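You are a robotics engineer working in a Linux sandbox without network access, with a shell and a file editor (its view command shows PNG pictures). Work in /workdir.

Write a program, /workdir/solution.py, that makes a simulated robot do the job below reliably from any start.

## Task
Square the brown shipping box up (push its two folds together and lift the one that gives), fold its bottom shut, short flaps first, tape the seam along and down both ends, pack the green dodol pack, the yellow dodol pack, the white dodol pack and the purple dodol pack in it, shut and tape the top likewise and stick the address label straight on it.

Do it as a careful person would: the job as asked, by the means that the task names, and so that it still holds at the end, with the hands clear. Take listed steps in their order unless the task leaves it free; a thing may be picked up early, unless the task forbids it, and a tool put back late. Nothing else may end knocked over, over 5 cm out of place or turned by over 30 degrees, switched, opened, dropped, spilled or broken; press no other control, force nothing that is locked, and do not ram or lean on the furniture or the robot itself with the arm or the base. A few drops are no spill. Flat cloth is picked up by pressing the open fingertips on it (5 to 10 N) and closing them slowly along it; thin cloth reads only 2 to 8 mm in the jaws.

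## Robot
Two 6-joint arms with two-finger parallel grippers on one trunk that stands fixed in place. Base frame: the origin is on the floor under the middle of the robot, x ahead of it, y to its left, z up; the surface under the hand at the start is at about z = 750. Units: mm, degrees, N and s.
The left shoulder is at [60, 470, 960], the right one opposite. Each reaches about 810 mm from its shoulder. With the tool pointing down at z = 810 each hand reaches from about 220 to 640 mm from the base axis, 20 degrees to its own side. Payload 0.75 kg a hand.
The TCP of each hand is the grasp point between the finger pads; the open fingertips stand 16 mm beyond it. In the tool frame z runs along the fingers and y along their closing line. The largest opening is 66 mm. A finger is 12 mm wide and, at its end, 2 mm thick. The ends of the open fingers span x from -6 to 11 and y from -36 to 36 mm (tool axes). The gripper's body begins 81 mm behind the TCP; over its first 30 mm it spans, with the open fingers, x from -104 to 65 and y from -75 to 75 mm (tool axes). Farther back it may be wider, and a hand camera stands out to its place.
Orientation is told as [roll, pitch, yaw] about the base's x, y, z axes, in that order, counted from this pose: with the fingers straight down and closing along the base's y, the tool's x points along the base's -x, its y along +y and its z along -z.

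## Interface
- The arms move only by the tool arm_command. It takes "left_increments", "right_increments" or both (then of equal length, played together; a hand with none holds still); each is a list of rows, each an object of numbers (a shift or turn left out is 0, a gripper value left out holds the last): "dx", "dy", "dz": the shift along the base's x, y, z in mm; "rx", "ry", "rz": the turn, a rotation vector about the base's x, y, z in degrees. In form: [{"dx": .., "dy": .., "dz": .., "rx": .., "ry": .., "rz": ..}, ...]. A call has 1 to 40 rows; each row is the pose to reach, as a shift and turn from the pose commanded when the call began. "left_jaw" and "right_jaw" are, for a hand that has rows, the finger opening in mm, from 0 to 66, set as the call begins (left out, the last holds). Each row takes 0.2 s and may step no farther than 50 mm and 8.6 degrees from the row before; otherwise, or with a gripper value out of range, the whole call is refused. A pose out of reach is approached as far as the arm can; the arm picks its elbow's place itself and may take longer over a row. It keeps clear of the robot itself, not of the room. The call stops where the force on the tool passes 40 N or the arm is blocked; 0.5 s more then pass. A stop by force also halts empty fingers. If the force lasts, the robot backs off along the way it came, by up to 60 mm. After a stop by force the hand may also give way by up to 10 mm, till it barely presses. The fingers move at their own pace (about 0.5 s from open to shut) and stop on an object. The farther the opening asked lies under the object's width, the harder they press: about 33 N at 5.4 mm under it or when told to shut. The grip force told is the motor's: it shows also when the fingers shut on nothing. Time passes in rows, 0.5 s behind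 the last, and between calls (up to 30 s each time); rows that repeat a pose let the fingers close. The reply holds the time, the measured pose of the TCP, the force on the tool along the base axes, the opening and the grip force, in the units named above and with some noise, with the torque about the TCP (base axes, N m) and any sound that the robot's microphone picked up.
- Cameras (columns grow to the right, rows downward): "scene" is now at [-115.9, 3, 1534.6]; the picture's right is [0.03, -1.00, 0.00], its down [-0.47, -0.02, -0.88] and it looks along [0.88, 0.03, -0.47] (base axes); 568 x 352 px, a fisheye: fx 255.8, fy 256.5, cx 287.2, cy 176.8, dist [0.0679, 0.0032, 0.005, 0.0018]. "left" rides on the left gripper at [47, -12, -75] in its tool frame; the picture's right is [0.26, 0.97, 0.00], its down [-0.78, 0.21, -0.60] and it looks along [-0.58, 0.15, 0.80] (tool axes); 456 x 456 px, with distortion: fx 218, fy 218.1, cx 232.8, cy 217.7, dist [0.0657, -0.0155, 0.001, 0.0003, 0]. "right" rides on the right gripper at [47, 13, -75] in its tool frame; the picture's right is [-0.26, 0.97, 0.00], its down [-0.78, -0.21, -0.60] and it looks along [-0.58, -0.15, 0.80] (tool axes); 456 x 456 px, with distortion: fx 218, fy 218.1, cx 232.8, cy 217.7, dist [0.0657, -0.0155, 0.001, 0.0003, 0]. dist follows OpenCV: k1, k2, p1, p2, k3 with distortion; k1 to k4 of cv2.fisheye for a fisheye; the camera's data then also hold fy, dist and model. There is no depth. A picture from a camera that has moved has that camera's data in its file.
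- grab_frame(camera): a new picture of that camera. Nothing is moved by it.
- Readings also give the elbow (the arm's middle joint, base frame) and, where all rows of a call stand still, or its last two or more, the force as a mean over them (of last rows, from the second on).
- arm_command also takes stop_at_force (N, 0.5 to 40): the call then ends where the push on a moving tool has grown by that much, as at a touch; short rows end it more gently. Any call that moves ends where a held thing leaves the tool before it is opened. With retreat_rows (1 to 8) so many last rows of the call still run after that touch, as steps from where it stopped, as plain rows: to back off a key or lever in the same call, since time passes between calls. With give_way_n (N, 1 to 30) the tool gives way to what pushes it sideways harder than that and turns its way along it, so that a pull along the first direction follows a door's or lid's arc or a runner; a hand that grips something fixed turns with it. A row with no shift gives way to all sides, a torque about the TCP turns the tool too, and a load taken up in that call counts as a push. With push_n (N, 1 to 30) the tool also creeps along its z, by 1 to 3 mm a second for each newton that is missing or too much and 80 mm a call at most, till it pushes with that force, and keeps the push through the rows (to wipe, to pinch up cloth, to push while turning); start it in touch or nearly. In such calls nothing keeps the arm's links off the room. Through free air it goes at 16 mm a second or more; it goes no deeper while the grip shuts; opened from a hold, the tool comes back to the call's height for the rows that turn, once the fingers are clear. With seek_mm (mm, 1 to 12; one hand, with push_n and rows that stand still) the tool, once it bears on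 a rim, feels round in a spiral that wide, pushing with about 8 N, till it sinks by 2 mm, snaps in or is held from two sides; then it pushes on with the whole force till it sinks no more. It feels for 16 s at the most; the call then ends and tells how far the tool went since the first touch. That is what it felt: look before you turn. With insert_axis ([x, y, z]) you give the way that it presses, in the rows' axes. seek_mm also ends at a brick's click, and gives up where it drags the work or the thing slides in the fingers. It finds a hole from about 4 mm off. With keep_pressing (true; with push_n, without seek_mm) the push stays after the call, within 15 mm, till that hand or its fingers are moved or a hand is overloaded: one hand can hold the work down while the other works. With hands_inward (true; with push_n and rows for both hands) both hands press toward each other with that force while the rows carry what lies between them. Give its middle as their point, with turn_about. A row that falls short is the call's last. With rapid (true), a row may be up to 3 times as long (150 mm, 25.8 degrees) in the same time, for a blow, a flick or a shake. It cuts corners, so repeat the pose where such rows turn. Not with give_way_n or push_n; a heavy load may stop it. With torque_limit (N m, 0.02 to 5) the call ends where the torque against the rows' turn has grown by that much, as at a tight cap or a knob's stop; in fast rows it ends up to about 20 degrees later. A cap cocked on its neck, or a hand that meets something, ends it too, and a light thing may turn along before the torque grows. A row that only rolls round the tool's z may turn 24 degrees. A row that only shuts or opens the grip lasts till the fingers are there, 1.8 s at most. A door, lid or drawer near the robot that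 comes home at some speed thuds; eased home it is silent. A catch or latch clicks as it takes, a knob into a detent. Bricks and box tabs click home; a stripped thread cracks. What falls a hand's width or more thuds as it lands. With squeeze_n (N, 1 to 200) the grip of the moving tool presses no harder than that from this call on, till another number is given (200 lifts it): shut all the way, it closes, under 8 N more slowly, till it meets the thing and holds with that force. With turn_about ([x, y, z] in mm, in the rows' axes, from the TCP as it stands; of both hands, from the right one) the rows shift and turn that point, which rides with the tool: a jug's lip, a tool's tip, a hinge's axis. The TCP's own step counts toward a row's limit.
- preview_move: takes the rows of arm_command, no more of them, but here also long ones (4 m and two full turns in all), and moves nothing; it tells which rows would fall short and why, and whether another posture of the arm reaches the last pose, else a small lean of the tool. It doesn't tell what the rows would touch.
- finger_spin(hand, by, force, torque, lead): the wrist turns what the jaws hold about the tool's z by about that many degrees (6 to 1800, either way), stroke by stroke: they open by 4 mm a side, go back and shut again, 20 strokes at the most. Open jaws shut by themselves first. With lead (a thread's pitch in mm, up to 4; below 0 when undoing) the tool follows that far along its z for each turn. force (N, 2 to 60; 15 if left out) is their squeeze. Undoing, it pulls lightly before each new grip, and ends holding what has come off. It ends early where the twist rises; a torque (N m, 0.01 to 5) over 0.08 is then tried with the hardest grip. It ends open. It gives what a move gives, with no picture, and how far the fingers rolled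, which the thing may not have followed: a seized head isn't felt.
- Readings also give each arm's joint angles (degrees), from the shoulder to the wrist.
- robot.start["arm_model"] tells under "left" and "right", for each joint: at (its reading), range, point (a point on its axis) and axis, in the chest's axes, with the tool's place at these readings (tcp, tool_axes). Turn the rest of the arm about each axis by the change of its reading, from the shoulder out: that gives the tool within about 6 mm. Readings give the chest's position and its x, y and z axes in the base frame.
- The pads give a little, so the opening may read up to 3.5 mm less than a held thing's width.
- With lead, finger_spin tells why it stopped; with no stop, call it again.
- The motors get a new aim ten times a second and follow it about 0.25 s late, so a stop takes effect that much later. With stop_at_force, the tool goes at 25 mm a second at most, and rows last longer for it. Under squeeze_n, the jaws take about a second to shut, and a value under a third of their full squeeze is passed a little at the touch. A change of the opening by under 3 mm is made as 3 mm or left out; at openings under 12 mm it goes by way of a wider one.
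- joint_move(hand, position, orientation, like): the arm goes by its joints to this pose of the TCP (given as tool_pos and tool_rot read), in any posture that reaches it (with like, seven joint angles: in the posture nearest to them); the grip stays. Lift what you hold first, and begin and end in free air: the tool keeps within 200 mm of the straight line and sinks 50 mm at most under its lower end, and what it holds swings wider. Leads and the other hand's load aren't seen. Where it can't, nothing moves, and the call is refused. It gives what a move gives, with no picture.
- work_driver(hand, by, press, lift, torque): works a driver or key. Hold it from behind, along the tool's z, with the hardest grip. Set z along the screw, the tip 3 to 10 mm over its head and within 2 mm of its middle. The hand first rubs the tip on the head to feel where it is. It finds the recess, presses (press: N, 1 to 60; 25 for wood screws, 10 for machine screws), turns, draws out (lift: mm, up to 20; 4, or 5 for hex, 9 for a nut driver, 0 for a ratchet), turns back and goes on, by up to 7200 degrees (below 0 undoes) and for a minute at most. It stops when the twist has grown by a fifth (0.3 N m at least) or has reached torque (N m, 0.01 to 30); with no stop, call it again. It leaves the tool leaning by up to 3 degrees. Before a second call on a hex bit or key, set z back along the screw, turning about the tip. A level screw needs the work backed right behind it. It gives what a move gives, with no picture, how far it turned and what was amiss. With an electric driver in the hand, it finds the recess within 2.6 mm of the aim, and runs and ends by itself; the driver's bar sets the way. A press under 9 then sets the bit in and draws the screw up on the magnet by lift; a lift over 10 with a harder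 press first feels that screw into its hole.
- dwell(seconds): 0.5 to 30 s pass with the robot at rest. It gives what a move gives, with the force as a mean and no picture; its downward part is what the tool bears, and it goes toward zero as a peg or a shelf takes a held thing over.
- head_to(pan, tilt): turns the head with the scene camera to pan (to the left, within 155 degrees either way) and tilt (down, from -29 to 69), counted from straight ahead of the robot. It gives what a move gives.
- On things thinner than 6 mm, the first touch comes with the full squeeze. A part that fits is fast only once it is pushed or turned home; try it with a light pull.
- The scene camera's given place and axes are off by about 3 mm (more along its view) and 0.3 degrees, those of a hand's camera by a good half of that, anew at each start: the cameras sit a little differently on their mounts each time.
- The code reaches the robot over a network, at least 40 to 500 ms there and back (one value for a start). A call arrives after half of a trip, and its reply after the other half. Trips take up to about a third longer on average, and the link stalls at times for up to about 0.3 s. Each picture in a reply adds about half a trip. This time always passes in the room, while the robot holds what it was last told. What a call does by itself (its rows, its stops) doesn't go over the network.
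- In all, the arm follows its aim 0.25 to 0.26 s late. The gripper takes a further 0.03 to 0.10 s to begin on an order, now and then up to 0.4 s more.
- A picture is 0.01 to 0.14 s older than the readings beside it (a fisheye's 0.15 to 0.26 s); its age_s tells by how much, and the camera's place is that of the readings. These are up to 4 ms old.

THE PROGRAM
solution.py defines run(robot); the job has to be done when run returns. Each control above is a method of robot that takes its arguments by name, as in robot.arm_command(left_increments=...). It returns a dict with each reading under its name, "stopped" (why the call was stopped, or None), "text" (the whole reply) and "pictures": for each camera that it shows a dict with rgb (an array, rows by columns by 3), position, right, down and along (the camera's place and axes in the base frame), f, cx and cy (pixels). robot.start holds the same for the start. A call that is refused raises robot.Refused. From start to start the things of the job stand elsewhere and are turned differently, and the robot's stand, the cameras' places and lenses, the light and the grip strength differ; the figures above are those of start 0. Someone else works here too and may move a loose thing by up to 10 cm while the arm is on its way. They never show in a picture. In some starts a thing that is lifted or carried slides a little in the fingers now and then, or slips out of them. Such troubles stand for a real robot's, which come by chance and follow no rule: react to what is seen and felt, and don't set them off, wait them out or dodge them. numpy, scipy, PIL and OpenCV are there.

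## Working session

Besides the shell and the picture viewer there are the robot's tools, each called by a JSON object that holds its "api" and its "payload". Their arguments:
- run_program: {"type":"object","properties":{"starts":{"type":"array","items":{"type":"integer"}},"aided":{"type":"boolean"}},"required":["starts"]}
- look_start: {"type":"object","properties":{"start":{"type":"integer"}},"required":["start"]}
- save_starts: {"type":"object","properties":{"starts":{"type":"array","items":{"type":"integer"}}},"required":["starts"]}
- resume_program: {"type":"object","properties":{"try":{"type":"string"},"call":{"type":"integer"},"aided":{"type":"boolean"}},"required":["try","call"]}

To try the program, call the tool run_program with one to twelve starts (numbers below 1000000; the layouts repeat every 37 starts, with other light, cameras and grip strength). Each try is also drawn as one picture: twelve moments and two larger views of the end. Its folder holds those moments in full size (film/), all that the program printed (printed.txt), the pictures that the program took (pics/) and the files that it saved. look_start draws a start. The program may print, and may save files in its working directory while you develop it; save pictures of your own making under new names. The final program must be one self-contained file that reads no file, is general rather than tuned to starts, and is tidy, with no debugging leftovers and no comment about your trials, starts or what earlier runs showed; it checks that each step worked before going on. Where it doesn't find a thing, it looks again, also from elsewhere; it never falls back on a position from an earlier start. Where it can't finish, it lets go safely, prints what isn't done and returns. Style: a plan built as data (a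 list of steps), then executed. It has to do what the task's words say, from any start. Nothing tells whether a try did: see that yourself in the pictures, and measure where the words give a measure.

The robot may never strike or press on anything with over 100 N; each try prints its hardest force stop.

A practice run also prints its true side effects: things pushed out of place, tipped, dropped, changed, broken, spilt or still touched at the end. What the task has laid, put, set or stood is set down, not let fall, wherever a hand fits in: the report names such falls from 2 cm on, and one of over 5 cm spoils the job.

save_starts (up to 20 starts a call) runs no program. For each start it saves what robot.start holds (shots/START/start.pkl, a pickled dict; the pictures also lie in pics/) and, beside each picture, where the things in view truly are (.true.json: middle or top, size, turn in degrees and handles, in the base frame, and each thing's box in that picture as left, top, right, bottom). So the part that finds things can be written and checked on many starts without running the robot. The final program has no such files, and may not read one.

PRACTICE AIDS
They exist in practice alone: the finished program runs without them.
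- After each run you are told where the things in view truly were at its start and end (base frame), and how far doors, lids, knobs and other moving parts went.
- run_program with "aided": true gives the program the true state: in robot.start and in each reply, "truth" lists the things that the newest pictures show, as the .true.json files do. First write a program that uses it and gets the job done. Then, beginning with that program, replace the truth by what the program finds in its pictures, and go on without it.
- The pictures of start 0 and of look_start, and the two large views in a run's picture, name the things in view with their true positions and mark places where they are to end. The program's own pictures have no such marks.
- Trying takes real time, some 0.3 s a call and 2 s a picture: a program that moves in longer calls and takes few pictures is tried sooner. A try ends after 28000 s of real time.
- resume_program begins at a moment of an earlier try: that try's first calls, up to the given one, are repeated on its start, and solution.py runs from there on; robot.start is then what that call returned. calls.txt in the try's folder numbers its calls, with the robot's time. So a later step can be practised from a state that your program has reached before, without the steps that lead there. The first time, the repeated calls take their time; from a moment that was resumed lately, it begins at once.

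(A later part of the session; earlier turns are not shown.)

```bash
cd /workdir; python3 -c "
import json,pickle
names=set()
for s in range(37):
    T={}
    for c in ['scene','right','left']:
        d=json.load(open(f'shots/{s}/pics/000_{c}.true.json'))
        for k,v in d.items():
            if isinstance(v,list):
                for x in v: T[x['name']]=x; names.add(x['name'])
    st=pickle.load(open(f'shots/{s}/start.pkl','rb'))
    def f(n):
        x=T.get(n)
        if not x: return 'None'
        return '%4d %4d %4d y%4d'%(*x['centre'],x['yaw'])
    print(s,'box',f('brown shipping box'),T.get('brown shipping box',{}).get('size'),'|',' | '.join(f(n+' dodol pack')[:9]+f(n+' dodol pack')[14:] for n in ['green','yellow','white','purple']),'| L',f('address label'), st['head pan, tilt'])
print(names)
"
```

```text
0 box  398 -185  752 y -73 [220.0, 96.0, 4.0] |  355  161 y -10 |  401   51 y  33 |  463  162 y   0 |  519   53 y   5 | L  643   88  825 y -78 [1.9, 28.1]
1 box  451  -97  752 y-102 [220.0, 96.0, 4.0] |  357  235 y  -7 |  368  122 y  85 |  465  229 y 118 |  478  116 y -70 | L  629  223  825 y-113 [25.4, 65.2]
2 box  440 -198  752 y -90 [220.0, 96.0, 4.0] |  330   92 y  -3 |  297  -28 y  76 |  474  119 y 170 |  420  -30 y 162 | L  563   57  825 y -90 [-9.0, 47.9]
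3 box  490  -97  752 y -90 [220.0, 96.0, 4.0] |  404  181 y 104 |  380   98 y   0 |  498  193 y   3 |  506  117 y 165 | L  613  158  825 y -90 [-23.3, 33.9]
4 box  490  -97  752 y -90 [220.0, 96.0, 4.0] |  395  219 y   7 |  345  133 y-146 |  504  176 y 169 |  498   98 y   6 | L  613  158  825 y -90 [11.6, 36.4]
5 box  440  -98  752 y -90 [220.0, 96.0, 4.0] |  330  192 y  -3 |  301   71 y -49 |  479  140 y-172 |  456   53 y   2 | L  563  157  825 y -90 [23.6, 47.9]
6 box None None |  367  128 y -56 |  428   13 y 108 |  485  156 y   2 |  526   27 y -49 | L  641  118  825 y-105 [18.0, 46.2]
7 box  412  -82  752 y -77 [220.0, 96.0, 4.0] |  404  206 y 175 |  367  120 y-174 |  538  252 y 139 |  562  144 y  77 | L  663  189  825 y -65 [-2.3, 55.5]
8 box  473  -80  752 y -67 [220.0, 96.0, 4.0] |  409  222 y -10 |  426  128 y 105 |  525  267 y 156 |  540  156 y -76 | L  643  184  825 y -90 [-6.0, 38.8]
9 box  448 -215  752 y -93 [220.0, 96.0, 4.0] |  345  128 y-173 |  385   13 y  17 |  459  144 y  86 |  498   35 y   7 | L  600   83  825 y-104 [7.7, 68.2]
10 box  522 -171  752 y-107 [220.0, 96.0, 4.0] |  391  124 y  -9 |  367   23 y  98 |  511  133 y  -3 |  525   42 y  24 | L  669  103  825 y-103 [12.6, 46.2]
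11 box  490 -197  752 y -90 [220.0, 96.0, 4.0] |  339  109 y  26 |  328  -37 y 105 |  491  111 y -54 |  498   -2 y   6 | L  613   58  825 y -90 [-35.0, 68.8]
12 box  452 -127  752 y -98 [220.0, 96.0, 4.0] |  293  187 y 151 |  353   93 y  17 |  464  102 y   0 |  584   51 y -11 | L  573  181  825 y -94 [19.4, 55.8]
13 box  436 -117  752 y -58 [220.0, 96.0, 4.0] |  305  205 y  -9 |  315   74 y-180 |  415  197 y -16 |  434  115 y   1 | L  549  139  825 y -91 [-3.0, 49.9]
14 box None None |  397  142 y 112 |  388   28 y  52 |  498  151 y-127 |  524   14 y   6 | L  657   94  825 y -76 [0.8, 44.9]
15 box  485  -92  752 y -82 [220.0, 96.0, 4.0] |  331  198 y  13 |  312   88 y  13 |  480  191 y-143 |  454   89 y -29 | L  616  117  825 y -74 [5.1, 34.3]
16 box  490  -77  752 y -95 [220.0, 96.0, 4.0] |  387  149 y 138 |  331   26 y-101 |  515  188 y  14 |  498   98 y   6 | L  636  154  825 y-106 [0.0, 68.8]
17 box  440  -48  752 y -90 [220.0, 96.0, 4.0] |  330  242 y  -3 |  316  149 y -81 |  472  262 y-142 |  474  147 y -30 | L  563  207  825 y -90 [-19.7, 68.8]
18 box None None |  380  142 y  -3 |  391   72 y-178 |  498  142 y   3 |  498   48 y   6 | L  613  107  825 y -90 [3.8, 68.8]
19 box  448 -110  752 y -72 [220.0, 96.0, 4.0] |  579   98 y-106 |  356  136 y 172 |  512  193 y   3 |  493   93 y-104 | L  669  146  825 y-102 [-2.8, 60.4]
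20 box  432   -9  752 y -85 [220.0, 96.0, 4.0] |  311  299 y 112 |  347  173 y  86 |  416  288 y -13 |  472  182 y -49 | L  576  194  825 y -87 [33.4, 47.4]
21 box  436   28  752 y -81 [220.0, 96.0, 4.0] |  316  300 y  13 |  302  165 y   4 |  447  279 y-177 |  429  208 y  -8 | L  587  253  825 y-110 [35.3, 37.9]
22 box  379  -24  752 y -87 [220.0, 96.0, 4.0] |  344  249 y   8 |  331  154 y  48 |  487  247 y  -4 |  471  138 y  -8 | L  577  103  825 y -64 [-18.8, 68.8]
23 box None None |  356    9 y  -4 |  351  -77 y 147 |  537   68 y   2 |  508   -9 y 167 | L  629  -71  825 y -64 [-9.7, 44.4]
24 box None None |  362  138 y -24 |  360   10 y   2 |  501  146 y  48 |  501   27 y-145 | L  662  115  825 y -83 [5.4, 63.9]
25 box  385 -179  752 y -81 [220.0, 96.0, 4.0] |  383  102 y -10 |  394   25 y  -3 |  496  133 y  28 |  510   23 y  18 | L  639   90  825 y-104 [-27.7, 60.7]
26 box  440  -97  752 y -90 [220.0, 96.0, 4.0] |  346  207 y-170 |  330   98 y   0 |  467  196 y-100 |  448   98 y   6 | L  563  158  825 y -90 [1.5, 32.7]
27 box None None |  311  158 y 111 |  311   19 y  91 |  522  179 y -76 |  407  101 y 106 | L  616  136  825 y -86 [9.2, 64.1]
28 box None None |  353  175 y-177 |  422   90 y 150 |  474  210 y-112 |  524   91 y-108 | L  676  116  825 y -76 [-0.8, 59.2]
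29 box  490  -48  752 y -90 [220.0, 96.0, 4.0] |  380  242 y  -3 |  352  141 y 110 |  515  196 y  37 |  565  101 y-180 | L  613  207  825 y -90 [5.4, 47.3]
30 box  416 -146  752 y -65 [220.0, 96.0, 4.0] |  291  175 y -92 |  306   61 y  36 |  495  168 y -12 |  407  102 y -87 | L  622  124  825 y -70 [21.1, 33.4]
31 box None None |  361  147 y  -7 |  347   41 y  72 |  483  145 y  -9 |  465   30 y 134 | L  639   77  825 y-125 [9.5, 53.8]
32 box  448   -7  752 y -87 [220.0, 96.0, 4.0] |  330  243 y  -3 |  312  155 y 156 |  458  264 y-138 |  448  148 y   6 | L  563  208  825 y -90 [5.9, 37.3]
33 box None None |  310  156 y  29 |  273   23 y 105 |  449  206 y   4 |  458  121 y  16 | L  599  127  825 y -90 [12.7, 39.9]
34 box  427 -145  752 y -76 [220.0, 96.0, 4.0] |  325  188 y  67 |  326   76 y  53 |  499  176 y   2 |  457   77 y 106 | L  619  115  825 y -87 [-9.6, 68.8]
35 box  441  -54  752 y -81 [220.0, 96.0, 4.0] |  387  252 y -12 |  352  153 y  82 |  552  238 y   5 |  525  136 y-114 | L  632  127  825 y-110 [-13.9, 68.8]
36 box None None |  331   97 y  21 |  309  -19 y  23 |  467   73 y   5 |  475  -30 y -51 | L  569  -19  825 y -84 [-4.7, 67.0]
{'yellow dodol pack', 'brown shipping box back bottom flap', 'brown shipping box back wall', 'brown shipping box left top flap', 'brown shipping box left bottom flap', 'brown shipping box left wall', 'red tape gun', 'white dodol pack', 'label feeder', 'purple dodol pack', 'green dodol pack', 'brown shipping box', 'address label', 'brown shipping box back top flap', 'brown shipping box front bottom flap', 'brown shipping box front top flap', 'brown shipping box inside'}
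```

View /workdir/runs/003_start3/pics/000_scene.png

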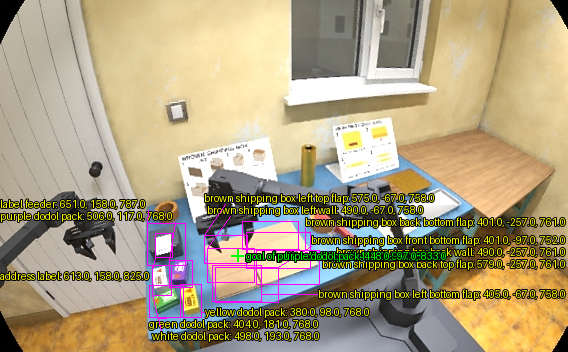

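```bash
cd /workdir; python3 -c "
import json,pickle
for s in range(37):
    T={}
    for c in ['scene','right','left']:
        d=json.load(open(f'shots/{s}/pics/000_{c}.true.json'))
        for k,v in d.items():
            if isinstance(v,list):
                for x in v: T[x['name']]=x
    for n in ['red tape gun','label feeder']:
        if n in T: print(s,T[n])
    if s in (3,):
        for n in T: print('   ',T[n])
    if 'brown shipping box back wall' in T: print(s, T['brown shipping box back wall']['centre'],T['brown shipping box back wall']['pivot'],T['brown shipping box back wall']['axis'], T['brown shipping box back wall']['now'])
"
```

```text
0 [446.0, -338.0, 761.0] [479.0, -443.0, 759.0] [-0.95, -0.3, 0.0] 178.0
1 {'name': 'label feeder', 'centre': [664.0, 208.0, 787.0], 'size': [120.0, 118.0, 75.0], 'yaw': -113.0, 'tilt': 0, 'foot_top_z': [750.0, 825.0], 'box': [139, 229, 222, 308]}
1 [418.0, -254.0, 761.0] [394.0, -361.0, 759.0] [-0.98, 0.21, 0.0] 178.0
2 {'name': 'label feeder', 'centre': [601.0, 58.0, 787.0], 'size': [120.0, 118.0, 75.0], 'yaw': -90.0, 'tilt': 0, 'foot_top_z': [750.0, 825.0], 'box': [157, 226, 222, 291]}
2 [440.0, -357.0, 761.0] [440.0, -467.0, 759.0] [-1.0, 0.0, 0.0] 178.0
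3 {'name': 'label feeder', 'centre': [651.0, 158.0, 787.0], 'size': [120.0, 118.0, 75.0], 'yaw': -90.0, 'tilt': 0, 'foot_top_z': [750.0, 825.0], 'box': [108, 175, 169, 258]}
    {'name': 'brown shipping box', 'centre': [490.0, -97.0, 752.0], 'size': [220.0, 96.0, 4.0], 'yaw': -90.0, 'tilt': 0, 'foot_top_z': [750.0, 753.0], 'box': [-8, 12, 16, 97]}
    {'name': 'green dodol pack', 'centre': [404.0, 181.0, 768.0], 'size': [85.0, 48.0, 36.0], 'yaw': 104.0, 'tilt': 0, 'foot_top_z': [750.0, 786.0], 'box': [85, -22, 192, 37]}
    {'name': 'brown shipping box inside', 'top': [448.0, -97.0, 833.0], 'size': [208.0, 148.0], 'yaw': -90.0}
    {'name': 'yellow dodol pack', 'centre': [380.0, 98.0, 768.0], 'size': [85.0, 48.0, 36.0], 'yaw': 0.0, 'tilt': 0, 'foot_top_z': [750.0, 786.0], 'box': [15, -23, 92, 8]}
    {'name': 'white dodol pack', 'centre': [498.0, 193.0, 768.0], 'size': [85.0, 48.0, 36.0], 'yaw': 3.0, 'tilt': 0, 'foot_top_z': [750.0, 786.0], 'box': [123, 62, 177, 151]}
    {'name': 'purple dodol pack', 'centre': [506.0, 117.0, 768.0], 'size': [85.0, 48.0, 36.0], 'yaw': 165.0, 'tilt': 0, 'foot_top_z': [750.0, 786.0], 'box': [53, 44, 125, 141]}
    {'name': 'address label', 'centre': [613.0, 158.0, 825.0], 'size': [60.0, 90.0, 0.0], 'yaw': -90.0, 'tilt': 0, 'foot_top_z': [824.0, 826.0], 'box': [120, 211, 131, 231]}
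    {'name': 'brown shipping box left bottom flap', 'centre': [405.0, -67.0, 758.0], 'handles': [[373.0, -93.0, 759.0]], 'moves': 'turns', 'axis': [0.0, -1.0, 0.03], 'pivot': [446.0, -67.0, 758.0], 'now': 0.0, 'shut_open': [90.0, 0.0]}
    {'name': 'brown shipping box front bottom flap', 'centre': [401.0, -97.0, 752.0], 'handles': [[369.0, -62.0, 752.0]], 'moves': 'turns', 'axis': [0.0, 1.0, 0.0], 'pivot': [442.0, -97.0, 752.0], 'now': 0.0, 'shut_open': [90.0, 0.0]}
    {'name': 'brown shipping box left wall', 'centre': [490.0, -67.0, 758.0], 'moves': 'turns', 'axis': [-1.0, 0.0, 0.0], 'pivot': [490.0, -147.0, 759.0], 'now': 2.0, 'shut_open': [90.0, 0.0], 'box': [-8, 24, 13, 94]}
    {'name': 'brown shipping box back bottom flap', 'centre': [401.0, -257.0, 761.0], 'handles': [[369.0, -293.0, 761.0]], 'moves': 'turns', 'axis': [0.0, -1.0, 0.0], 'pivot': [442.0, -257.0, 761.0], 'now': 0.0, 'shut_open': [90.0, 0.0]}
    {'name': 'label feeder', 'centre': [651.0, 158.0, 787.0], 'size': [120.0, 118.0, 75.0], 'yaw': -90.0, 'tilt': 0, 'foot_top_z': [750.0, 825.0], 'box': [108, 175, 169, 258]}
    {'name': 'brown shipping box back wall', 'centre': [490.0, -257.0, 761.0], 'moves': 'turns', 'axis': [-1.0, 0.0, 0.0], 'pivot': [490.0, -367.0, 759.0], 'now': 178.0, 'shut_open': [90.0, 0.0]}
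    {'name': 'brown shipping box left top flap', 'centre': [575.0, -67.0, 758.0], 'handles': [[607.0, -67.0, 758.0]], 'moves': 'turns', 'axis': [0.0, 1.0, -0.03], 'pivot': [534.0, -67.0, 758.0], 'now': 0.0, 'shut_open': [90.0, 0.0], 'box': [-7, 88, 26, 146]}
    {'name': 'brown shipping box front top flap', 'centre': [579.0, -97.0, 752.0], 'handles': [[611.0, -97.0, 752.0]], 'moves': 'turns', 'axis': [0.0, -1.0, 0.0], 'pivot': [538.0, -97.0, 752.0], 'now': 0.0, 'shut_open': [90.0, 0.0], 'box': [-6, 95, 29, 146]}
    {'name': 'brown shipping box back top flap', 'centre': [579.0, -257.0, 761.0], 'handles': [[611.0, -257.0, 761.0]], 'moves': 'turns', 'axis': [0.0, 1.0, 0.0], 'pivot': [538.0, -257.0, 761.0], 'now': 0.0, 'shut_open': [90.0, 0.0]}
3 [490.0, -257.0, 761.0] [490.0, -367.0, 759.0] [-1.0, 0.0, 0.0] 178.0
4 {'name': 'label feeder', 'centre': [651.0, 158.0, 787.0], 'size': [120.0, 118.0, 75.0], 'yaw': -90.0, 'tilt': 0, 'foot_top_z': [750.0, 825.0], 'box': [133, 215, 208, 289]}
4 [490.0, -257.0, 761.0] [490.0, -367.0, 759.0] [-1.0, 0.0, 0.0] 178.0
5 {'name': 'label feeder', 'centre': [601.0, 158.0, 787.0], 'size': [120.0, 118.0, 75.0], 'yaw': -90.0, 'tilt': 0, 'foot_top_z': [750.0, 825.0], 'box': [118, 165, 189, 246]}
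5 [440.0, -257.0, 761.0] [440.0, -367.0, 759.0] [-1.0, 0.0, 0.0] 178.0
6 {'name': 'red tape gun', 'centre': [530.0, -559.0, 779.0], 'size': [307.0, 125.0, 58.0], 'yaw': -2.0, 'tilt': 0, 'foot_top_z': [750.0, 808.0], 'handles': [[436.0, -574.0, 779.0]]}
6 {'name': 'label feeder', 'centre': [677.0, 108.0, 787.0], 'size': [120.0, 118.0, 75.0], 'yaw': -105.0, 'tilt': 0, 'foot_top_z': [750.0, 825.0], 'box': [150, 233, 228, 306]}
6 [415.0, -361.0, 761.0] [359.0, -455.0, 759.0] [-0.86, 0.51, 0.0] 178.0
7 {'name': 'label feeder', 'centre': [697.0, 205.0, 787.0], 'size': [120.0, 118.0, 75.0], 'yaw': -65.0, 'tilt': 0, 'foot_top_z': [750.0, 825.0], 'box': [137, 233, 210, 296]}
7 [447.0, -238.0, 761.0] [472.0, -345.0, 759.0] [-0.97, -0.22, 0.0] 178.0
8 {'name': 'label feeder', 'centre': [681.0, 184.0, 787.0], 'size': [120.0, 118.0, 75.0], 'yaw': -90.0, 'tilt': 0, 'foot_top_z': [750.0, 825.0], 'box': [158, 222, 223, 288]}
8 [536.0, -227.0, 761.0] [580.0, -328.0, 759.0] [-0.92, -0.39, 0.0] 178.0
9 {'name': 'label feeder', 'centre': [637.0, 74.0, 787.0], 'size': [120.0, 118.0, 75.0], 'yaw': -104.0, 'tilt': 0, 'foot_top_z': [750.0, 825.0], 'box': [102, 214, 195, 303]}
9 [439.0, -375.0, 761.0] [433.0, -485.0, 759.0] [-1.0, 0.06, 0.0] 178.0
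10 {'name': 'label feeder', 'centre': [706.0, 94.0, 787.0], 'size': [120.0, 118.0, 75.0], 'yaw': -103.0, 'tilt': 0, 'foot_top_z': [750.0, 825.0], 'box': [72, 245, 178, 339]}
10 [474.0, -323.0, 761.0] [441.0, -428.0, 759.0] [-0.95, 0.3, 0.0] 178.0
11 {'name': 'label feeder', 'centre': [651.0, 58.0, 787.0], 'size': [120.0, 118.0, 75.0], 'yaw': -90.0, 'tilt': 0, 'foot_top_z': [750.0, 825.0], 'box': [116, 226, 195, 302]}
11 [490.0, -357.0, 761.0] [490.0, -467.0, 759.0] [-1.0, 0.0, 0.0] 178.0
12 {'name': 'label feeder', 'centre': [611.0, 178.0, 787.0], 'size': [120.0, 118.0, 75.0], 'yaw': -94.0, 'tilt': 0, 'foot_top_z': [750.0, 825.0], 'box': [183, 205, 247, 269]}
12 [429.0, -285.0, 761.0] [413.0, -394.0, 759.0] [-0.99, 0.14, 0.0] 178.0
13 {'name': 'label feeder', 'centre': [587.0, 138.0, 787.0], 'size': [120.0, 118.0, 75.0], 'yaw': -91.0, 'tilt': 0, 'foot_top_z': [750.0, 825.0], 'box': [167, 207, 238, 278]}
13 [520.0, -252.0, 761.0] [579.0, -346.0, 759.0] [-0.85, -0.53, 0.0] 178.0
14 [465.0, -317.0, 761.0] [424.0, -419.0, 759.0] [-0.93, 0.37, 0.0] 178.0
15 {'name': 'label feeder', 'centre': [652.0, 127.0, 787.0], 'size': [120.0, 118.0, 75.0], 'yaw': -74.0, 'tilt': 0, 'foot_top_z': [750.0, 825.0], 'box': [109, 221, 183, 285]}
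15 [508.0, -250.0, 761.0] [524.0, -359.0, 759.0] [-0.99, -0.15, 0.0] 178.0
16 {'name': 'label feeder', 'centre': [672.0, 144.0, 787.0], 'size': [120.0, 118.0, 75.0], 'yaw': -106.0, 'tilt': 0, 'foot_top_z': [750.0, 825.0], 'box': [100, 211, 168, 291]}
16 [477.0, -237.0, 761.0] [468.0, -346.0, 759.0] [-1.0, 0.08, 0.0] 178.0
17 {'name': 'label feeder', 'centre': [601.0, 208.0, 787.0], 'size': [120.0, 118.0, 75.0], 'yaw': -90.0, 'tilt': 0, 'foot_top_z': [750.0, 825.0], 'box': [151, 199, 215, 264]}
17 [440.0, -207.0, 761.0] [440.0, -317.0, 759.0] [-1.0, 0.0, 0.0] 178.0
18 {'name': 'label feeder', 'centre': [651.0, 108.0, 787.0], 'size': [120.0, 118.0, 75.0], 'yaw': -90.0, 'tilt': 0, 'foot_top_z': [750.0, 825.0], 'box': [158, 222, 225, 290]}
18 [458.0, -299.0, 761.0] [414.0, -400.0, 759.0] [-0.91, 0.4, 0.0] 178.0
19 [498.0, -262.0, 761.0] [532.0, -366.0, 759.0] [-0.95, -0.31, 0.0] 178.0
20 {'name': 'label feeder', 'centre': [614.0, 195.0, 787.0], 'size': [120.0, 118.0, 75.0], 'yaw': -87.0, 'tilt': 0, 'foot_top_z': [750.0, 825.0], 'box': [71, 135, 174, 223]}
20 [444.0, -169.0, 761.0] [453.0, -278.0, 759.0] [-1.0, -0.08, 0.0] 178.0
21 {'name': 'label feeder', 'centre': [623.0, 241.0, 787.0], 'size': [120.0, 118.0, 75.0], 'yaw': -110.0, 'tilt': 0, 'foot_top_z': [750.0, 825.0], 'box': [101, 143, 177, 237]}
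21 [460.0, -130.0, 761.0] [476.0, -238.0, 759.0] [-0.99, -0.15, 0.0] 178.0
22 {'name': 'label feeder', 'centre': [611.0, 120.0, 787.0], 'size': [120.0, 118.0, 75.0], 'yaw': -64.0, 'tilt': 0, 'foot_top_z': [750.0, 825.0], 'box': [119, 203, 161, 260]}
22 [388.0, -184.0, 761.0] [395.0, -294.0, 759.0] [-1.0, -0.06, 0.0] 178.0
23 {'name': 'label feeder', 'centre': [663.0, -54.0, 787.0], 'size': [120.0, 118.0, 75.0], 'yaw': -64.0, 'tilt': 0, 'foot_top_z': [750.0, 825.0], 'box': [109, 223, 185, 294]}
23 [440.0, -424.0, 761.0] [396.0, -525.0, 759.0] [-0.92, 0.4, 0.0] 178.0
24 {'name': 'label feeder', 'centre': [700.0, 120.0, 787.0], 'size': [120.0, 118.0, 75.0], 'yaw': -83.0, 'tilt': 0, 'foot_top_z': [750.0, 825.0], 'box': [115, 248, 200, 328]}
24 [452.0, -314.0, 761.0] [400.0, -411.0, 759.0] [-0.88, 0.48, 0.0] 178.0
25 {'name': 'label feeder', 'centre': [676.0, 81.0, 787.0], 'size': [120.0, 118.0, 75.0], 'yaw': -104.0, 'tilt': 0, 'foot_top_z': [750.0, 825.0], 'box': [105, 226, 207, 320]}
25 [411.0, -337.0, 761.0] [429.0, -446.0, 759.0] [-0.99, -0.16, 0.0] 178.0
26 {'name': 'label feeder', 'centre': [601.0, 158.0, 787.0], 'size': [120.0, 118.0, 75.0], 'yaw': -90.0, 'tilt': 0, 'foot_top_z': [750.0, 825.0], 'box': [155, 208, 221, 275]}
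26 [440.0, -257.0, 761.0] [440.0, -367.0, 759.0] [-1.0, 0.0, 0.0] 178.0
27 [493.0, -263.0, 761.0] [480.0, -373.0, 759.0] [-0.99, 0.11, 0.0] 178.0
28 [516.0, -288.0, 761.0] [515.0, -398.0, 759.0] [-1.0, 0.01, 0.0] 178.0
29 {'name': 'label feeder', 'centre': [651.0, 208.0, 787.0], 'size': [120.0, 118.0, 75.0], 'yaw': -90.0, 'tilt': 0, 'foot_top_z': [750.0, 825.0], 'box': [113, 201, 188, 271]}
29 [490.0, -207.0, 761.0] [490.0, -317.0, 759.0] [-1.0, 0.0, 0.0] 178.0
30 {'name': 'label feeder', 'centre': [658.0, 137.0, 787.0], 'size': [120.0, 118.0, 75.0], 'yaw': -70.0, 'tilt': 0, 'foot_top_z': [750.0, 825.0], 'box': [150, 232, 218, 294]}
30 [485.0, -291.0, 761.0] [532.0, -390.0, 759.0] [-0.9, -0.43, 0.0] 178.0
31 {'name': 'label feeder', 'centre': [671.0, 55.0, 787.0], 'size': [120.0, 118.0, 75.0], 'yaw': -125.0, 'tilt': 0, 'foot_top_z': [750.0, 825.0], 'box': [98, 228, 173, 306]}
31 [481.0, -335.0, 761.0] [445.0, -439.0, 759.0] [-0.94, 0.33, 0.0] 178.0
32 {'name': 'label feeder', 'centre': [601.0, 208.0, 787.0], 'size': [120.0, 118.0, 75.0], 'yaw': -90.0, 'tilt': 0, 'foot_top_z': [750.0, 825.0], 'box': [124, 186, 211, 272]}
32 [456.0, -166.0, 761.0] [461.0, -276.0, 759.0] [-1.0, -0.05, 0.0] 178.0
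33 {'name': 'label feeder', 'centre': [637.0, 127.0, 787.0], 'size': [120.0, 118.0, 75.0], 'yaw': -90.0, 'tilt': 0, 'foot_top_z': [750.0, 825.0], 'box': [126, 213, 207, 294]}
33 [419.0, -264.0, 761.0] [379.0, -367.0, 759.0] [-0.93, 0.36, 0.0] 178.0
34 {'name': 'label feeder', 'centre': [657.0, 116.0, 787.0], 'size': [120.0, 118.0, 75.0], 'yaw': -87.0, 'tilt': 0, 'foot_top_z': [750.0, 825.0], 'box': [136, 224, 204, 292]}
34 [465.0, -300.0, 761.0] [491.0, -407.0, 759.0] [-0.97, -0.24, 0.0] 178.0
35 {'name': 'label feeder', 'centre': [667.0, 114.0, 787.0], 'size': [120.0, 118.0, 75.0], 'yaw': -110.0, 'tilt': 0, 'foot_top_z': [750.0, 825.0], 'box': [27, 152, 50, 250]}
35 [466.0, -212.0, 761.0] [483.0, -321.0, 759.0] [-0.99, -0.15, 0.0] 178.0
36 {'name': 'red tape gun', 'centre': [519.0, -615.0, 779.0], 'size': [307.0, 125.0, 58.0], 'yaw': 11.0, 'tilt': 0, 'foot_top_z': [750.0, 808.0], 'handles': [[431.0, -651.0, 779.0]]}
36 {'name': 'label feeder', 'centre': [607.0, -15.0, 787.0], 'size': [120.0, 118.0, 75.0], 'yaw': -84.0, 'tilt': 0, 'foot_top_z': [750.0, 825.0], 'box': [119, 200, 199, 275]}
36 [461.0, -395.0, 761.0] [431.0, -501.0, 759.0] [-0.96, 0.27, 0.0] 178.0
```

```bash
mkdir -p /workdir/src /workdir/exp; cd /workdir; cat > src/base.py <<'EOF'
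import math
import time

import cv2
import numpy as np
from scipy.optimize import least_squares
from scipy.spatial.transform import Rotation

# ---------------------------------------------------------------- geometry

UP = np.array([0.0, 0.0, 1.0])
TOOL_DOWN = np.diag([-1.0, 1.0, -1.0])
SIDE = {"left": 1.0, "right": -1.0}
OTHER = {"left": "right", "right": "left"}


def vec(*v):
    return np.array(v, float)


def unit(v):
    v = np.asarray(v, float)
    return v / np.linalg.norm(v)


def rot(axis, degrees):
    return Rotation.from_rotvec(unit(axis) * math.radians(degrees)).as_matrix()


def rotvec(R):
    return np.degrees(Rotation.from_matrix(R).as_rotvec())


def from_rotvec(v):
    return Rotation.from_rotvec(np.radians(v)).as_matrix()


def pose(R=None, p=None):
    T = np.eye(4)
    if R is not None:
        T[:3, :3] = R
    if p is not None:
        T[:3, 3] = p
    return T


def inv(T):
    return pose(T[:3, :3].T, -T[:3, :3].T @ T[:3, 3])


def apply(T, points):
    return np.asarray(points, float) @ T[:3, :3].T + T[:3, 3]


def shifted(T, d):
    return pose(T[:3, :3], T[:3, 3] + np.asarray(d, float))


def tool_axes(along, closing):
    """Axes of a tool whose fingers point `along` and close as nearly as can be along `closing`."""
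    z = unit(along)
    y = unit(np.asarray(closing, float) - z * np.dot(closing, z))
    return np.column_stack([np.cross(y, z), y, z])


def blend(A, B, t):
    R = from_rotvec(t * rotvec(B[:3, :3] @ A[:3, :3].T)) @ A[:3, :3]
    return pose(R, A[:3, 3] + t * (B[:3, 3] - A[:3, 3]))


def gap(A, B):
    """Distance (mm) and angle (degrees) between two poses."""
    return np.linalg.norm(A[:3, 3] - B[:3, 3]), np.linalg.norm(rotvec(B[:3, :3] @ A[:3, :3].T))


def wrap(degrees, period=360.0):
    return (degrees + period / 2) % period - period / 2


# ---------------------------------------------------------------- arm kinematics

UPPER_ARM, UPPER_ARM_BEND, FOREARM, HAND_LENGTH = 305.9, 11.31, 300.0, 199.8
JOINT_LOW = vec(-175, -104, 2, -175, -105, -175)
JOINT_HIGH = vec(175, 70, 178, 175, 126, 175)
Y_AXIS = vec(0, 1, 0)


def shoulder(hand):
    return vec(60, 470 * SIDE[hand], 960)


def forward(hand, q):
    """Tool pose, elbow and wrist for six joint angles."""
    s = -SIDE[hand]
    R = rot(UP, s * q[0])
    elbow = shoulder(hand) + R @ rot(Y_AXIS, q[1] + UPPER_ARM_BEND) @ (UP * UPPER_ARM)
    R = R @ rot(Y_AXIS, q[1] + q[2])
    wrist = elbow + R[:, 2] * FOREARM
    R = R @ rot(UP, s * q[3]) @ rot(Y_AXIS, q[4]) @ rot(UP, s * q[5])
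    return pose(R, wrist + R[:, 2] * HAND_LENGTH), elbow, wrist


def postures(hand, T):
    """Both wrist postures for a tool pose, within the joints' ranges or not; none if it is too far."""
    s = -SIDE[hand]
    w = T[:3, 3] - T[:3, 2] * HAND_LENGTH - shoulder(hand)
    d = np.linalg.norm(w)
    if not 60 < d < UPPER_ARM + FOREARM - 0.5:
        return []
    swing = math.degrees(math.atan2(w[1], w[0]))
    lift = math.degrees(math.acos((UPPER_ARM ** 2 + d * d - FOREARM ** 2) / (2 * UPPER_ARM * d)))
    bend = 180 - math.degrees(math.acos((UPPER_ARM ** 2 + FOREARM ** 2 - d * d) / (2 * UPPER_ARM * FOREARM)))
    q1 = math.degrees(math.acos(w[2] / d)) - lift - UPPER_ARM_BEND
    q2 = bend + UPPER_ARM_BEND
    M = (rot(UP, swing) @ rot(Y_AXIS, q1 + q2)).T @ T[:3, :3]
    a = math.degrees(math.atan2(M[1, 2], M[0, 2]))
    b = math.degrees(math.acos(np.clip(M[2, 2], -1, 1)))
    c = math.degrees(math.atan2(M[2, 1], -M[2, 0]))
    return [vec(s * swing, q1, q2, s * a, b, s * c),
            vec(s * swing, q1, q2, s * wrap(a + 180), -b, s * wrap(c + 180))]


def joint_margin(q):
    return float(min((q - JOINT_LOW).min(), (JOINT_HIGH - q).min()))


def read_pose(reply, hand):
    R = Rotation.from_euler("xyz", reply[hand + "_tool_rot"], degrees=True).as_matrix() @ TOOL_DOWN
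    return pose(R, reply[hand + "_tool_pos"])


def read_joints(reply, hand):
    return np.delete(np.array(reply[hand + "_joint angles"], float), 2)


def euler(T):
    return [float(a) for a in Rotation.from_matrix(T[:3, :3] @ TOOL_DOWN.T).as_euler("xyz", degrees=True)]

EOF
cat > /tmp/t.py <<'EOF'
import sys; sys.path.insert(0,'/workdir/src')
from base import *
import pickle
np.set_printoptions(precision=2,suppress=True)
for s in range(6):
    st=pickle.load(open(f'/workdir/shots/{s}/start.pkl','rb'))
    for h in SIDE:
        q=read_joints(st,h); T=read_pose(st,h)
        F,e,w=forward(h,q)
        print(h,q,gap(F,T),postures(h,T)[0]-q, e-st[h+'_elbow'])
EOF
python3 /tmp/t.py
```

```text
left [50.5  9.5 80.8  0.  90.4 50.4] (np.float64(0.7760617785039778), np.float64(0.07626140485523113)) [ 0.04 -0.14  0.15 -0.07  0.01  0.04] [ 0.23 -0.86 -0.16]
right [41.8 11.9 80.4  0.  88.4 41.6] (np.float64(0.6602537358058972), np.float64(0.1612659153744947)) [ 0.01 -0.14  0.12 -0.11 -0.05  0.11] [0.97 0.25 0.04]
left [39.3  2.8 94.7  0.  83.1 39.3] (np.float64(0.627364144490548), np.float64(0.06734942621051924)) [ 0.07 -0.12  0.1  -0.06 -0.01  0.08] [ 0.81 -0.13 -0.13]
right [53.1 22.4 71.2  0.  87.2 53. ] (np.float64(1.0265846042370244), np.float64(0.1405063589161327)) [-0.02 -0.16  0.15 -0.1   0.01  0.09] [-0.07  0.86 -0.53]
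left [ 61.4  24.   55.4   0.1 101.3  61.3] (np.float64(0.6252233996237513), np.float64(0.04336408422749408)) [ 0.03 -0.14  0.24 -0.04 -0.07  0.04] [ 0.74 -0.34 -0.47]
right [50.2  7.4 76.9  0.  96.3 50.2] (np.float64(0.47027921225076713), np.float64(0.09269447181480998)) [ 0.11 -0.02  0.06 -0.09 -0.06  0.1 ] [-0.19  0.39 -0.27]
left [22.2 16.3 80.7  0.1 83.8 22.1] (np.float64(0.38103535651550297), np.float64(0.11772662647219329)) [-0.01 -0.12  0.14 -0.02 -0.1   0.08] [-0.04 -0.37 -0.14]
right [54.1 27.3 59.8  0.  93.7 54. ] (np.float64(0.8773968537940511), np.float64(0.08788997996845553)) [-0.   -0.1   0.04 -0.09  0.06 -0.01] [0.03 0.73 0.03]
left [41.3 10.4 80.7  0.1 89.7 41.3] (np.float64(0.7146274456842), np.float64(0.17520643626958066)) [ 0.07 -0.16  0.09 -0.07 -0.1   0.06] [ 1.11 -0.78  0.1 ]
right [60.7 19.  83.5  0.  78.3 60.6] (np.float64(0.5612318339727095), np.float64(0.09279364490399176)) [-0.   -0.08  0.04 -0.08 -0.    0.01] [-0.45  0.53 -0.01]
left [30.1 11.8 80.6 -0.1 88.4 30. ] (np.float64(0.5521281886876165), np.float64(0.09659123911145308)) [ 0.02 -0.1   0.07  0.05 -0.05  0.02] [ 0.87 -0.11  0.45]
right [52.1 17.8 72.5  0.  90.4 52.1] (np.float64(0.5550125127610703), np.float64(0.05633822329802852)) [ 0.02 -0.1   0.11 -0.05  0.01  0.02] [ 0.42  0.23 -0.54]
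```

```bash
cd /workdir; cat > src/motion0.py <<'EOF'
import pickle, json, os
np.set_printoptions(precision=1, suppress=True, linewidth=200)

class Bot:
    def __init__(self, robot):
        self.robot = robot
        self.last = robot.start
        self.cmd = {h: read_pose(robot.start, h) for h in SIDE}
        self.log = []
        self.n = 0

    def T(self, h): return read_pose(self.last, h)
    def q(self, h): return read_joints(self.last, h)
    def F(self, h): return np.array(self.last[h + "_wrist_force"])

    def call(self, name, **kw):
        r = getattr(self.robot, name)(**kw)
        if "left_tool_pos" in r: self.last = r
        self.n += 1
        return r

    def rows(self, h, path, step, turn):
        out = []
        A = self.cmd[h]
        for B in path:
            d, a = gap(A, B)
            n = max(1, int(math.ceil(max(d / step, a / turn))))
            out += [blend(A, B, (i + 1) / n) for i in range(n)]
            A = B
        return out

    def play(self, poses, jaws=None, **kw):
        n = max(len(v) for v in poses.values())
        for k in range(0, n, 40):
            args = dict(kw)
            for h, P in poses.items():
                P = (P + [P[-1]] * (n - len(P)))[k:k + 40]
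                A = self.cmd[h]
                args[h + "_increments"] = [dict(zip(("dx", "dy", "dz", "rx", "ry", "rz"), map(float, np.r_[B[:3, 3] - A[:3, 3], rotvec(B[:3, :3] @ A[:3, :3].T)]))) for B in P]
                if jaws and h in jaws: args[h + "_jaw"] = jaws[h]
                self.cmd[h] = P[-1]
            r = self.call("arm_command", **args)
            if r["stopped"]:
                print("STOPPED", r["stopped"])
                for h in poses: self.cmd[h] = self.T(h)
                break
        return r

    def move(self, h, *path, jaw=None, step=40, turn=8, **kw):
        return self.play({h: self.rows(h, path, step, turn)}, None if jaw is None else {h: jaw}, **kw)

    def move2(self, L, R, jaws=None, step=40, turn=8, **kw):
        P = {"left": [], "right": []}
        A = dict(self.cmd)
        for l, r in zip(L, R):
            B = {"left": l, "right": r}
            n = max(max(1, int(math.ceil(max(gap(A[h], B[h])[0] / step, gap(A[h], B[h])[1] / turn)))) for h in SIDE)
            for h in SIDE: P[h] += [blend(A[h], B[h], (i + 1) / n) for i in range(n)]
            A = B
        return self.play(P, jaws, **kw)

    def jmove(self, h, T, like=None):
        kw = {} if like is None else {"like": [float(x) for x in np.insert(like, 2, 0)]}
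        r = self.call("joint_move", hand=h, position=[float(x) for x in T[:3, 3]], orientation=euler(T), **kw)
        self.cmd[h] = T
        return r

    def snap(self, cam, name=None):
        r = self.call("grab_frame", camera=cam)
        if name:
            with open(name + ".pkl", "wb") as f: pickle.dump(dict(r, **{"readings": {k: v for k, v in self.last.items() if k != "pictures"}}), f)
            cv2.imwrite(name + ".png", r["pictures"][cam]["rgb"][:, :, ::-1])
        return r

    def show(self, tag, hands=("left", "right")):
        for h in hands:
            T, C = self.T(h), self.cmd[h]
            print(tag, h[0], "t%.1f" % self.last["time_s"], "pos", T[:3, 3], "err", T[:3, 3] - C[:3, 3], rotvec(T[:3, :3] @ C[:3, :3].T), "F", self.F(h), "w", self.last[h + "_gripper_width"], "q", self.q(h))

CAM_AXES = {"left": np.array([[0.26, 0.97, 0.0], [-0.78, 0.21, -0.6], [-0.58, 0.15, 0.8]]).T, "right": np.array([[-0.26, 0.97, 0.0], [-0.78, -0.21, -0.6], [-0.58, -0.15, 0.8]]).T}

def down(p, yaw=0, tilt=0, az=None):
    """tool down, turned by yaw, leaning by tilt toward azimuth az"""
    az = yaw if az is None else az
    return pose(rot(rot(UP, az) @ vec(0, -1, 0), tilt) @ rot(UP, yaw) @ TOOL_DOWN if tilt else rot(UP, yaw) @ TOOL_DOWN, p)

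def truth(r):
    return {x["name"].replace("brown shipping box", "box"): x for x in r.get("truth", [])}
EOF
cat > mk.sh <<'EOF'
#!/bin/bash
# usage: mk.sh files...  -> solution.py
cat "$@" > /workdir/solution.py && python3 -m py_compile /workdir/solution.py && echo built
EOF
chmod +x mk.sh
cat > exp/e1.py <<'EOF'

def run(robot):
    b = Bot(robot)
    print(os.getcwd(), os.listdir('.'))
    r = b.call("head_to", pan=-12, tilt=52)
    print(r["text"], r.keys())
    r = b.move2([down((350, 450, 1050))], [down((300, -560, 1000))])
    print(r["text"], r.keys(), r["pictures"].keys())
    b.show("a")
    r = b.snap("scene", "s0")
    print(r["text"], r.keys())
    for x in r["truth"]: print(x)
    b.snap("right", "r0")
    b.move("right", down((400, -560, 900), 0, -25)); b.show("b", ["right"])
    r = b.snap("right", "r1")
    for x in r["truth"]: print(x)
    b.move("right", down((520, -560, 880), 0, -30)); b.show("b", ["right"])
    b.snap("right", "r2")
    b.move("right", down((600, -560, 860), 0, -10)); b.show("b", ["right"])
    b.snap("right", "r3")
    b.move("right", down((580, -470, 830), -90, 0)); b.show("b", ["right"])
    b.snap("right", "r4")
    b.move("right", down((580, -560, 900), 0, 0), down((560, -640, 850), 90, 0)); b.show("b", ["right"])
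    b.snap("right", "r5")
    b.move("right", down((560, -600, 950), 0, 0), down((620, -200, 920), 0, 45)); b.show("b", ["right"])
    b.snap("right", "r6")
    b.move("right", down((400, -400, 1000), 0, 0))
    b.move("left", down((540, 158, 900), 0, 0)); b.show("c", ["left"])
    b.snap("left", "l0")
    b.move("left", down((520, 158, 850), 0, 40)); b.show("c", ["left"])
    b.snap("left", "l1")
    b.move("left", down((520, 260, 900), -45, 20), down((590, 260, 840), -90, 30)); b.show("c", ["left"])
    b.snap("left", "l2")
    b.move2([down((450, 200, 950), -90, 60)], [down((450, -100, 1000), 0, 0)])
    b.show("d")
    b.snap("left", "l3")
    b.move("right", down((450, -100, 1000), 90, 0))
    b.snap("left", "l4")
    b.move("right", down((450, -100, 1000), 0, 0), down((450, -100, 1000), -90, 0))
    b.snap("left", "l5")
EOF
./mk.sh src/base.py src/motion0.py exp/e1.py
```

```text
built
```

{"api": "run_program", "payload": {"starts": [3], "aided": true}}

```text
start 3: the program ran to its end; ended at 49 s after 29 calls; force stops 0; side effects: none; picture: runs/004_start3/film.png
truly, at the start (base frame, mm): brown shipping box middle [490.0, -97.0, 752.0], turned -90.0 degrees; green dodol pack middle [404.0, 181.0, 768.0], turned 104.0 degrees; brown shipping box inside top [448.0, -97.0, 833.0], turned -90.0 degrees; yellow dodol pack middle [380.0, 98.0, 768.0], turned 0.0 degrees; white dodol pack middle [498.0, 193.0, 768.0], turned 3.0 degrees; purple dodol pack middle [506.0, 117.0, 768.0], turned 165.0 degrees; address label middle [613.0, 158.0, 825.0], turned -90.0 degrees; brown shipping box left bottom flap middle [405.0, -67.0, 758.0], turned to 0.0 degrees (shut 90.0, open 0.0); brown shipping box front bottom flap middle [401.0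, -97.0, 752.0], turned to 0.0 degrees (shut 90.0, open 0.0); brown shipping box left wall middle [490.0, -67.0, 758.0], turned to 2.0 degrees (shut 90.0, open 0.0); brown shipping box back bottom flap middle [401.0, -257.0, 761.0], turned to 0.0 degrees (shut 90.0, open 0.0); label feeder middle [651.0, 158.0, 787.0], turned -90.0 degrees; brown shipping box back wall middle [490.0, -257.0, 761.0], turned to 178.0 degrees (shut 90.0, open 0.0); brown shipping box left top flap middle [575.0, -67.0, 758.0], turned to 0.0 degrees (shut 90.0, open 0.0); brown shipping box front top flap middle [579.0, -97.0, 752.0], turned to 0.0 degrees (shut 90.0, open 0.0); brown shipping box back top flap middle [579.0, -257.0, 761.0], turned to 0.0 degrees (shut 90.0, open 0.0)
truly, at the end (base frame, mm): brown shipping box middle [490.0, -97.0, 752.0], turned -90.0 degrees; green dodol pack middle [404.0, 181.0, 768.0], turned 104.0 degrees; brown shipping box inside top [448.0, -97.0, 833.0], turned -90.0 degrees; yellow dodol pack middle [380.0, 98.0, 768.0], turned 0.0 degrees; white dodol pack middle [498.0, 193.0, 768.0], turned 3.0 degrees; purple dodol pack middle [506.0, 117.0, 768.0], turned 165.0 degrees; address label middle [613.0, 158.0, 825.0], turned -90.0 degrees; brown shipping box left wall middle [490.0, -67.0, 758.0], turned to 2.0 degrees (shut 90.0, open 0.0); brown shipping box left bottom flap middle [405.0, -67.0, 758.0], turned to 0.0 degrees (shut 90.0, open 0.0); brown shipping box front bottom flap middle [401.0, -97.0, 752.0], turned to 0.0 degrees (shut 90.0, open 0.0); label feeder middle [651.0, 158.0, 787.0], turned -90.0 degrees; brown shipping box left top flap middle [575.0, -67.0, 758.0], turned to 0.0 degrees (shut 90.0, open 0.0); brown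 shipping box front top flap middle [579.0, -97.0, 752.0], turned to 0.0 degrees (shut 90.0, open 0.0); brown shipping box back wall middle [490.0, -257.0, 761.0], turned to 178.0 degrees (shut 90.0, open 0.0); brown shipping box back bottom flap middle [401.0, -257.0, 761.0], turned to 0.0 degrees (shut 90.0, open 0.0); brown shipping box back top flap middle [579.0, -257.0, 761.0], turned to 0.0 degrees (shut 90.0, open 0.0)
truly, parts that move: brown shipping box left bottom flap turns from 90 (shut) to 0 (open) degrees: 0 at the start, 0 to 0 on the way, 0 at the end; brown shipping box front bottom flap turns from 90 (shut) to 0 (open) degrees: 0 at the start, 0 to 0 on the way, 0 at the end; brown shipping box left wall turns from 90 (shut) to 0 (open) degrees: 2 at the start, 2 to 2 on the way, 2 at the end; brown shipping box back bottom flap turns from 90 (shut) to 0 (open) degrees: 0 at the start, 0 to 0 on the way, 0 at the end; brown shipping box back wall turns from 90 (shut) to 0 (open) degrees: 178 at the start, 178 to 178 on the way, 178 at the end; brown shipping box left top flap turns from 90 (shut) to 0 (open) degrees: 0 at the start, 0 to 0 on the way, 0 at the end; brown shipping box front top flap turns from 90 (shut) to 0 (open) degrees: 0 at the start, 0 to 0 on the way, 0 at the end; brown shipping box back top flap turns from 90 (shut) to 0 (open) degrees: 0 at the start, 0 to 0 on the way, 0 at the end
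0, 754.0]], 'moves': 'turns', 'axis': [0.0, 1.0, -0.03], 'pivot': [446.0, -287.0, 755.0], 'now': -0.0, 'shut_open': [90.0, 0.0]}
{'name': 'brown shipping box back bottom flap', 'centre': [401.0, -257.0, 761.0], 'handles': [[369.0, -293.0, 761.0]], 'moves': 'turns', 'axis': [0.0, -1.0, 0.0], 'pivot': [442.0, -257.0, 761.0], 'now': 0.0, 'shut_open': [90.0, 0.0]}
{'name': 'brown shipping box back wall', 'centre': [490.0, -257.0, 761.0], 'moves': 'turns', 'axis': [-1.0, 0.0, 0.0], 'pivot': [490.0, -367.0, 759.0], 'now': 178.0, 'shut_open': [90.0, 0.0]}
{'name': 'gold foil sheet', 'centre': [610.0, -830.0, 770.0], 'corners': [[525.0, -725.0, 769.0], [525.0, -935.0, 769.0], [695.0, -935.0, 770.0], [695.0, -725.0, 770.0]], 'top_z': 771.0, 'own_corners': [[525.0, -725.0, 769.0], [525.0, -935.0, 769.0], [695.0, -935.0, 770.0], [695.0, -725.0, 770.0]], 'lies_open': 1.0}
{'name': 'brown shipping box back top flap', 'centre': [579.0, -257.0, 761.0], 'handles': [[611.0, -257.0, 761.0]], 'moves': 'turns', 'axis': [0.0, 1.0, 0.0], 'pivot': [538.0, -257.0, 761.0], 'now': 0.0, 'shut_open': [90.0, 0.0]}
b r t8.9 pos [ 518. -562.  884.] err [-2. -2.  4.] [ 1.1 -0.1 -0.6] F [-21.4   3.2  -1.7] w 66.0 q [ -9.8  50.6  48.5  -3.9 110.6 -10. ]
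b r t10.6 pos [ 593.6 -561.4  863.7] err [-6.4 -1.4  3.7] [ 1.4  0.8 -0.3] F [-20.7   3.2  -0.4] w 66.0 q [-9.6 55.1 39.3 -0.5 96.5 -9.5]
b r t14.0 pos [ 575.7 -475.3  823.1] err [-4.3 -5.3 -6.9] [-0.8  1.1  0.2] F [15.7 -2.3  2.2] w 66.0 q [-0.3 42.  71.7 -0.8 67.4 89.8]
b r t19.9 pos [ 558.9 -638.8  858.8] err [-1.1  1.2  8.8] [ 1.1  1.5 -0.3] F [ 3.4 -1.1  3.9] w 66.0 q [ -18.9   41.9   64.5    0.6   75.3 -108.9]
b r t25.5 pos [ 617.6 -204.3  919.2] err [-2.4 -4.3 -0.8] [0.3 0.8 0.6] F [-11.5  -6.5   1.8] w 66.0 q [ 32.2  33.9  78.3 -39.4  34.6  58. ]
c l t30.9 pos [539.2 162.2 902.3] err [-0.8  4.2  2.3] [ 0.2 -0.1 -0.1] F [-17.5  11.8  -3.5] w 66.0 q [32.8 50.6 39.8 -0.2 89.6 32.6]
c l t33.1 pos [517.8 163.7 834.2] err [ -2.2   5.7 -15.8] [1.  1.2 0.5] F [ 9.6 -9.  -3.8] w 66.0 q [ 43.   34.3  93.5 -52.1  34.   82.9]
c l t36.7 pos [584.6 260.  839. ] err [-5.4  0.  -1. ] [-0.3  1.5  0.1] F [-15.2   2.4  -0.7] w 66.0 q [ 11.6  47.2  64.1  32.8  67.2 -90.5]
d l t39.4 pos [450.4 202.7 939.4] err [  0.4   2.7 -10.6] [ 0.   2.2 -0.2] F [11.  -2.7 -3.3] w 66.0 q [  13.5   21.4  105.1   70.7   63.7 -116.3]
d r t39.4 pos [ 447.7 -102.6 1002.6] err [-2.3 -2.6  2.6] [ 0.6 -0.1  0.1] F [-15.2 -13.8  -6.2] w 66.0 q [43.3 39.4 41.2  0.4 98.9 43.2]
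```

```bash
cd /workdir; ls runs/004_start3 runs/004_start3/*/ | head -80; head -c 2500 runs/004_start3/printed.txt; cat runs/004_start3/calls.txt | head -8 | cut -c1-200
```

```text
runs/004_start3:
calls.txt
film
film.png
l0.pkl
l0.png
l1.pkl
l1.png
l2.pkl
l2.png
l3.pkl
l3.png
l4.pkl
l4.png
l5.pkl
l5.png
pics
printed.txt
r0.pkl
r0.png
r1.pkl
r1.png
r2.pkl
r2.png
r3.pkl
r3.png
r4.pkl
r4.png
r5.pkl
r5.png
r6.pkl
r6.png
s0.pkl
s0.png
solution.py

runs/004_start3/film/:
00_0s.png
01_5s.png
02_11s.png
03_11s.png
04_20s.png
05_26s.png
06_31s.png
07_37s.png
08_43s.png
09_43s.png
10_49s.png
11_49s.png

runs/004_start3/pics/:
000_left.json
000_left.png
000_right.json
000_right.png
000_scene.json
000_scene.png
003_scene.json
003_scene.png
004_right.json
004_right.png
006_right.json
006_right.png
008_right.json
008_right.png
011_right.json
011_right.png
013_right.json
013_right.png
016_right.json
016_right.png
019_right.json
019_right.png
023_left.json
023_left.png
025_left.json
025_left.png
028_left.json
028_left.png
030_left.json
/workdir/runs/004_start3 ['.link', 'solution.py', 'printed.txt', 'pics']
time_s: 1.3
left_tool_pos: [463.7, 304.9, 995.0]
left_tool_rot: [0.3, 0.9, 0.0]
left_wrist_force: [-0.7, -0.4, -0.1]
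left_torque: [0.05, 0.22, 0.01]
left_gripper_width: 66.0
left_finger_force: 0.0
left_joint angles: [22.2, 16.3, 0.0, 80.7, 0.1, 84.0, 22.1]
left_elbow: [191.3, 416.8, 1231.2]
right_tool_pos: [346.2, -75.7, 1015.0]
right_tool_rot: [-0.7, 0.4, 0.1]
right_wrist_force: [3.9, 4.3, 3.2]
right_torque: [-0.19, 0.2, 0.01]
right_gripper_width: 66.0
right_finger_force: 0.0
right_joint angles: [54.1, 27.2, 0.0, 59.9, -0.1, 93.7, 54.0]
right_elbow: [171.9, -316.1, 1199.0]
chest position: [0.0, 0.2, 960.0]
chest axes: [[1.0, 0.0, 0.0], [0.0, 1.0, 0.0], [0.0, 0.0, 1.0]]
head pan, tilt: [-11.9, 52.0] dict_keys(['stopped', 'text', 'time_s', 'left_tool_pos', 'left_tool_rot', 'left_wrist_force', 'left_torque', 'left_gripper_width', 'left_finger_force', 'left_joint angles', 'left_elbow', 'right_tool_pos', 'right_tool_rot', 'right_wrist_force', 'right_torque', 'right_gripper_width', 'right_finger_force', 'right_joint angles', 'right_elbow', 'chest position', 'chest axes', 'head pan, tilt', 'truth', 'pictures'])
time_s: 4.7
left_tool_pos: [354.3, 448.9, 1051.1]
left_tool_rot: [0.0, 0.2, -0.2]
left_wrist_force: [9.6, -1.9, 3.2]
left_torque: [0.01, -0.23, 0.06]
left_gripper_width: 66.0
left_finger_force: 0.0
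left_joint angles: [4.1, -11.9, 0.0, 104.8, 0.0, 87.4, 3.9]
left_elbow: [55.9, 470.2, 1266.1]
right_tool_pos: [295.4, -556.3, 1007.2]
right_tool_rot: [1.2, 0.3, 0.0]
right_wrist_force: [-8.1, 3.5, -3.1]
right_torque: [0.12, 0.29, -0.05]
right_gripper_width: 66.0
right_finger_force: 0.1
right_joint angles: [-20.9, -19.0, 0.0, 119.8, 1.0, 80.0, -21.1]
right_elbow: [20.9, -455.0, 1263.0]
left joints allow a turn about the tool's z of: [170.0, -170.0]
right joints allow a turn about the tool's z of: [190.0, -150.0]
chest position: [0.0, 0.2, 960.0]
chest axes: [[1.0, 0.0, 0.0], [0.0, 1.0, 0.0], [0.0, 0.0, 1.0]]
head pan, tilt: [-11.9, 52.1] dict_keys(['stopped', 'text', 'time_s', 'left_tool_pos', 'left_tool_rot', 'left_wrist_force', 'left_torque', 'left_gripper_width', 'left_finger_force', 'left_joint angles', 'left_elbow', 'right_tool_pos', 'right_tool_rot', 'right_wrist_force', 'right_torque', 'right_gripper_width', 'right_finger_force', 'right_joint angles', 'right_elbow', "left joints allow a turn about the tool's z of", "right joints allow a turn about the tool's z of", 'chest position', 1 1.3 s head_to
2 4.7 s arm_command
3 4.9 s grab_frame
4 5.2 s grab_frame
5 6.8 s arm_command
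6 7.0 s grab_frame
7 8.9 s arm_command
8 9.2 s grab_frame
```

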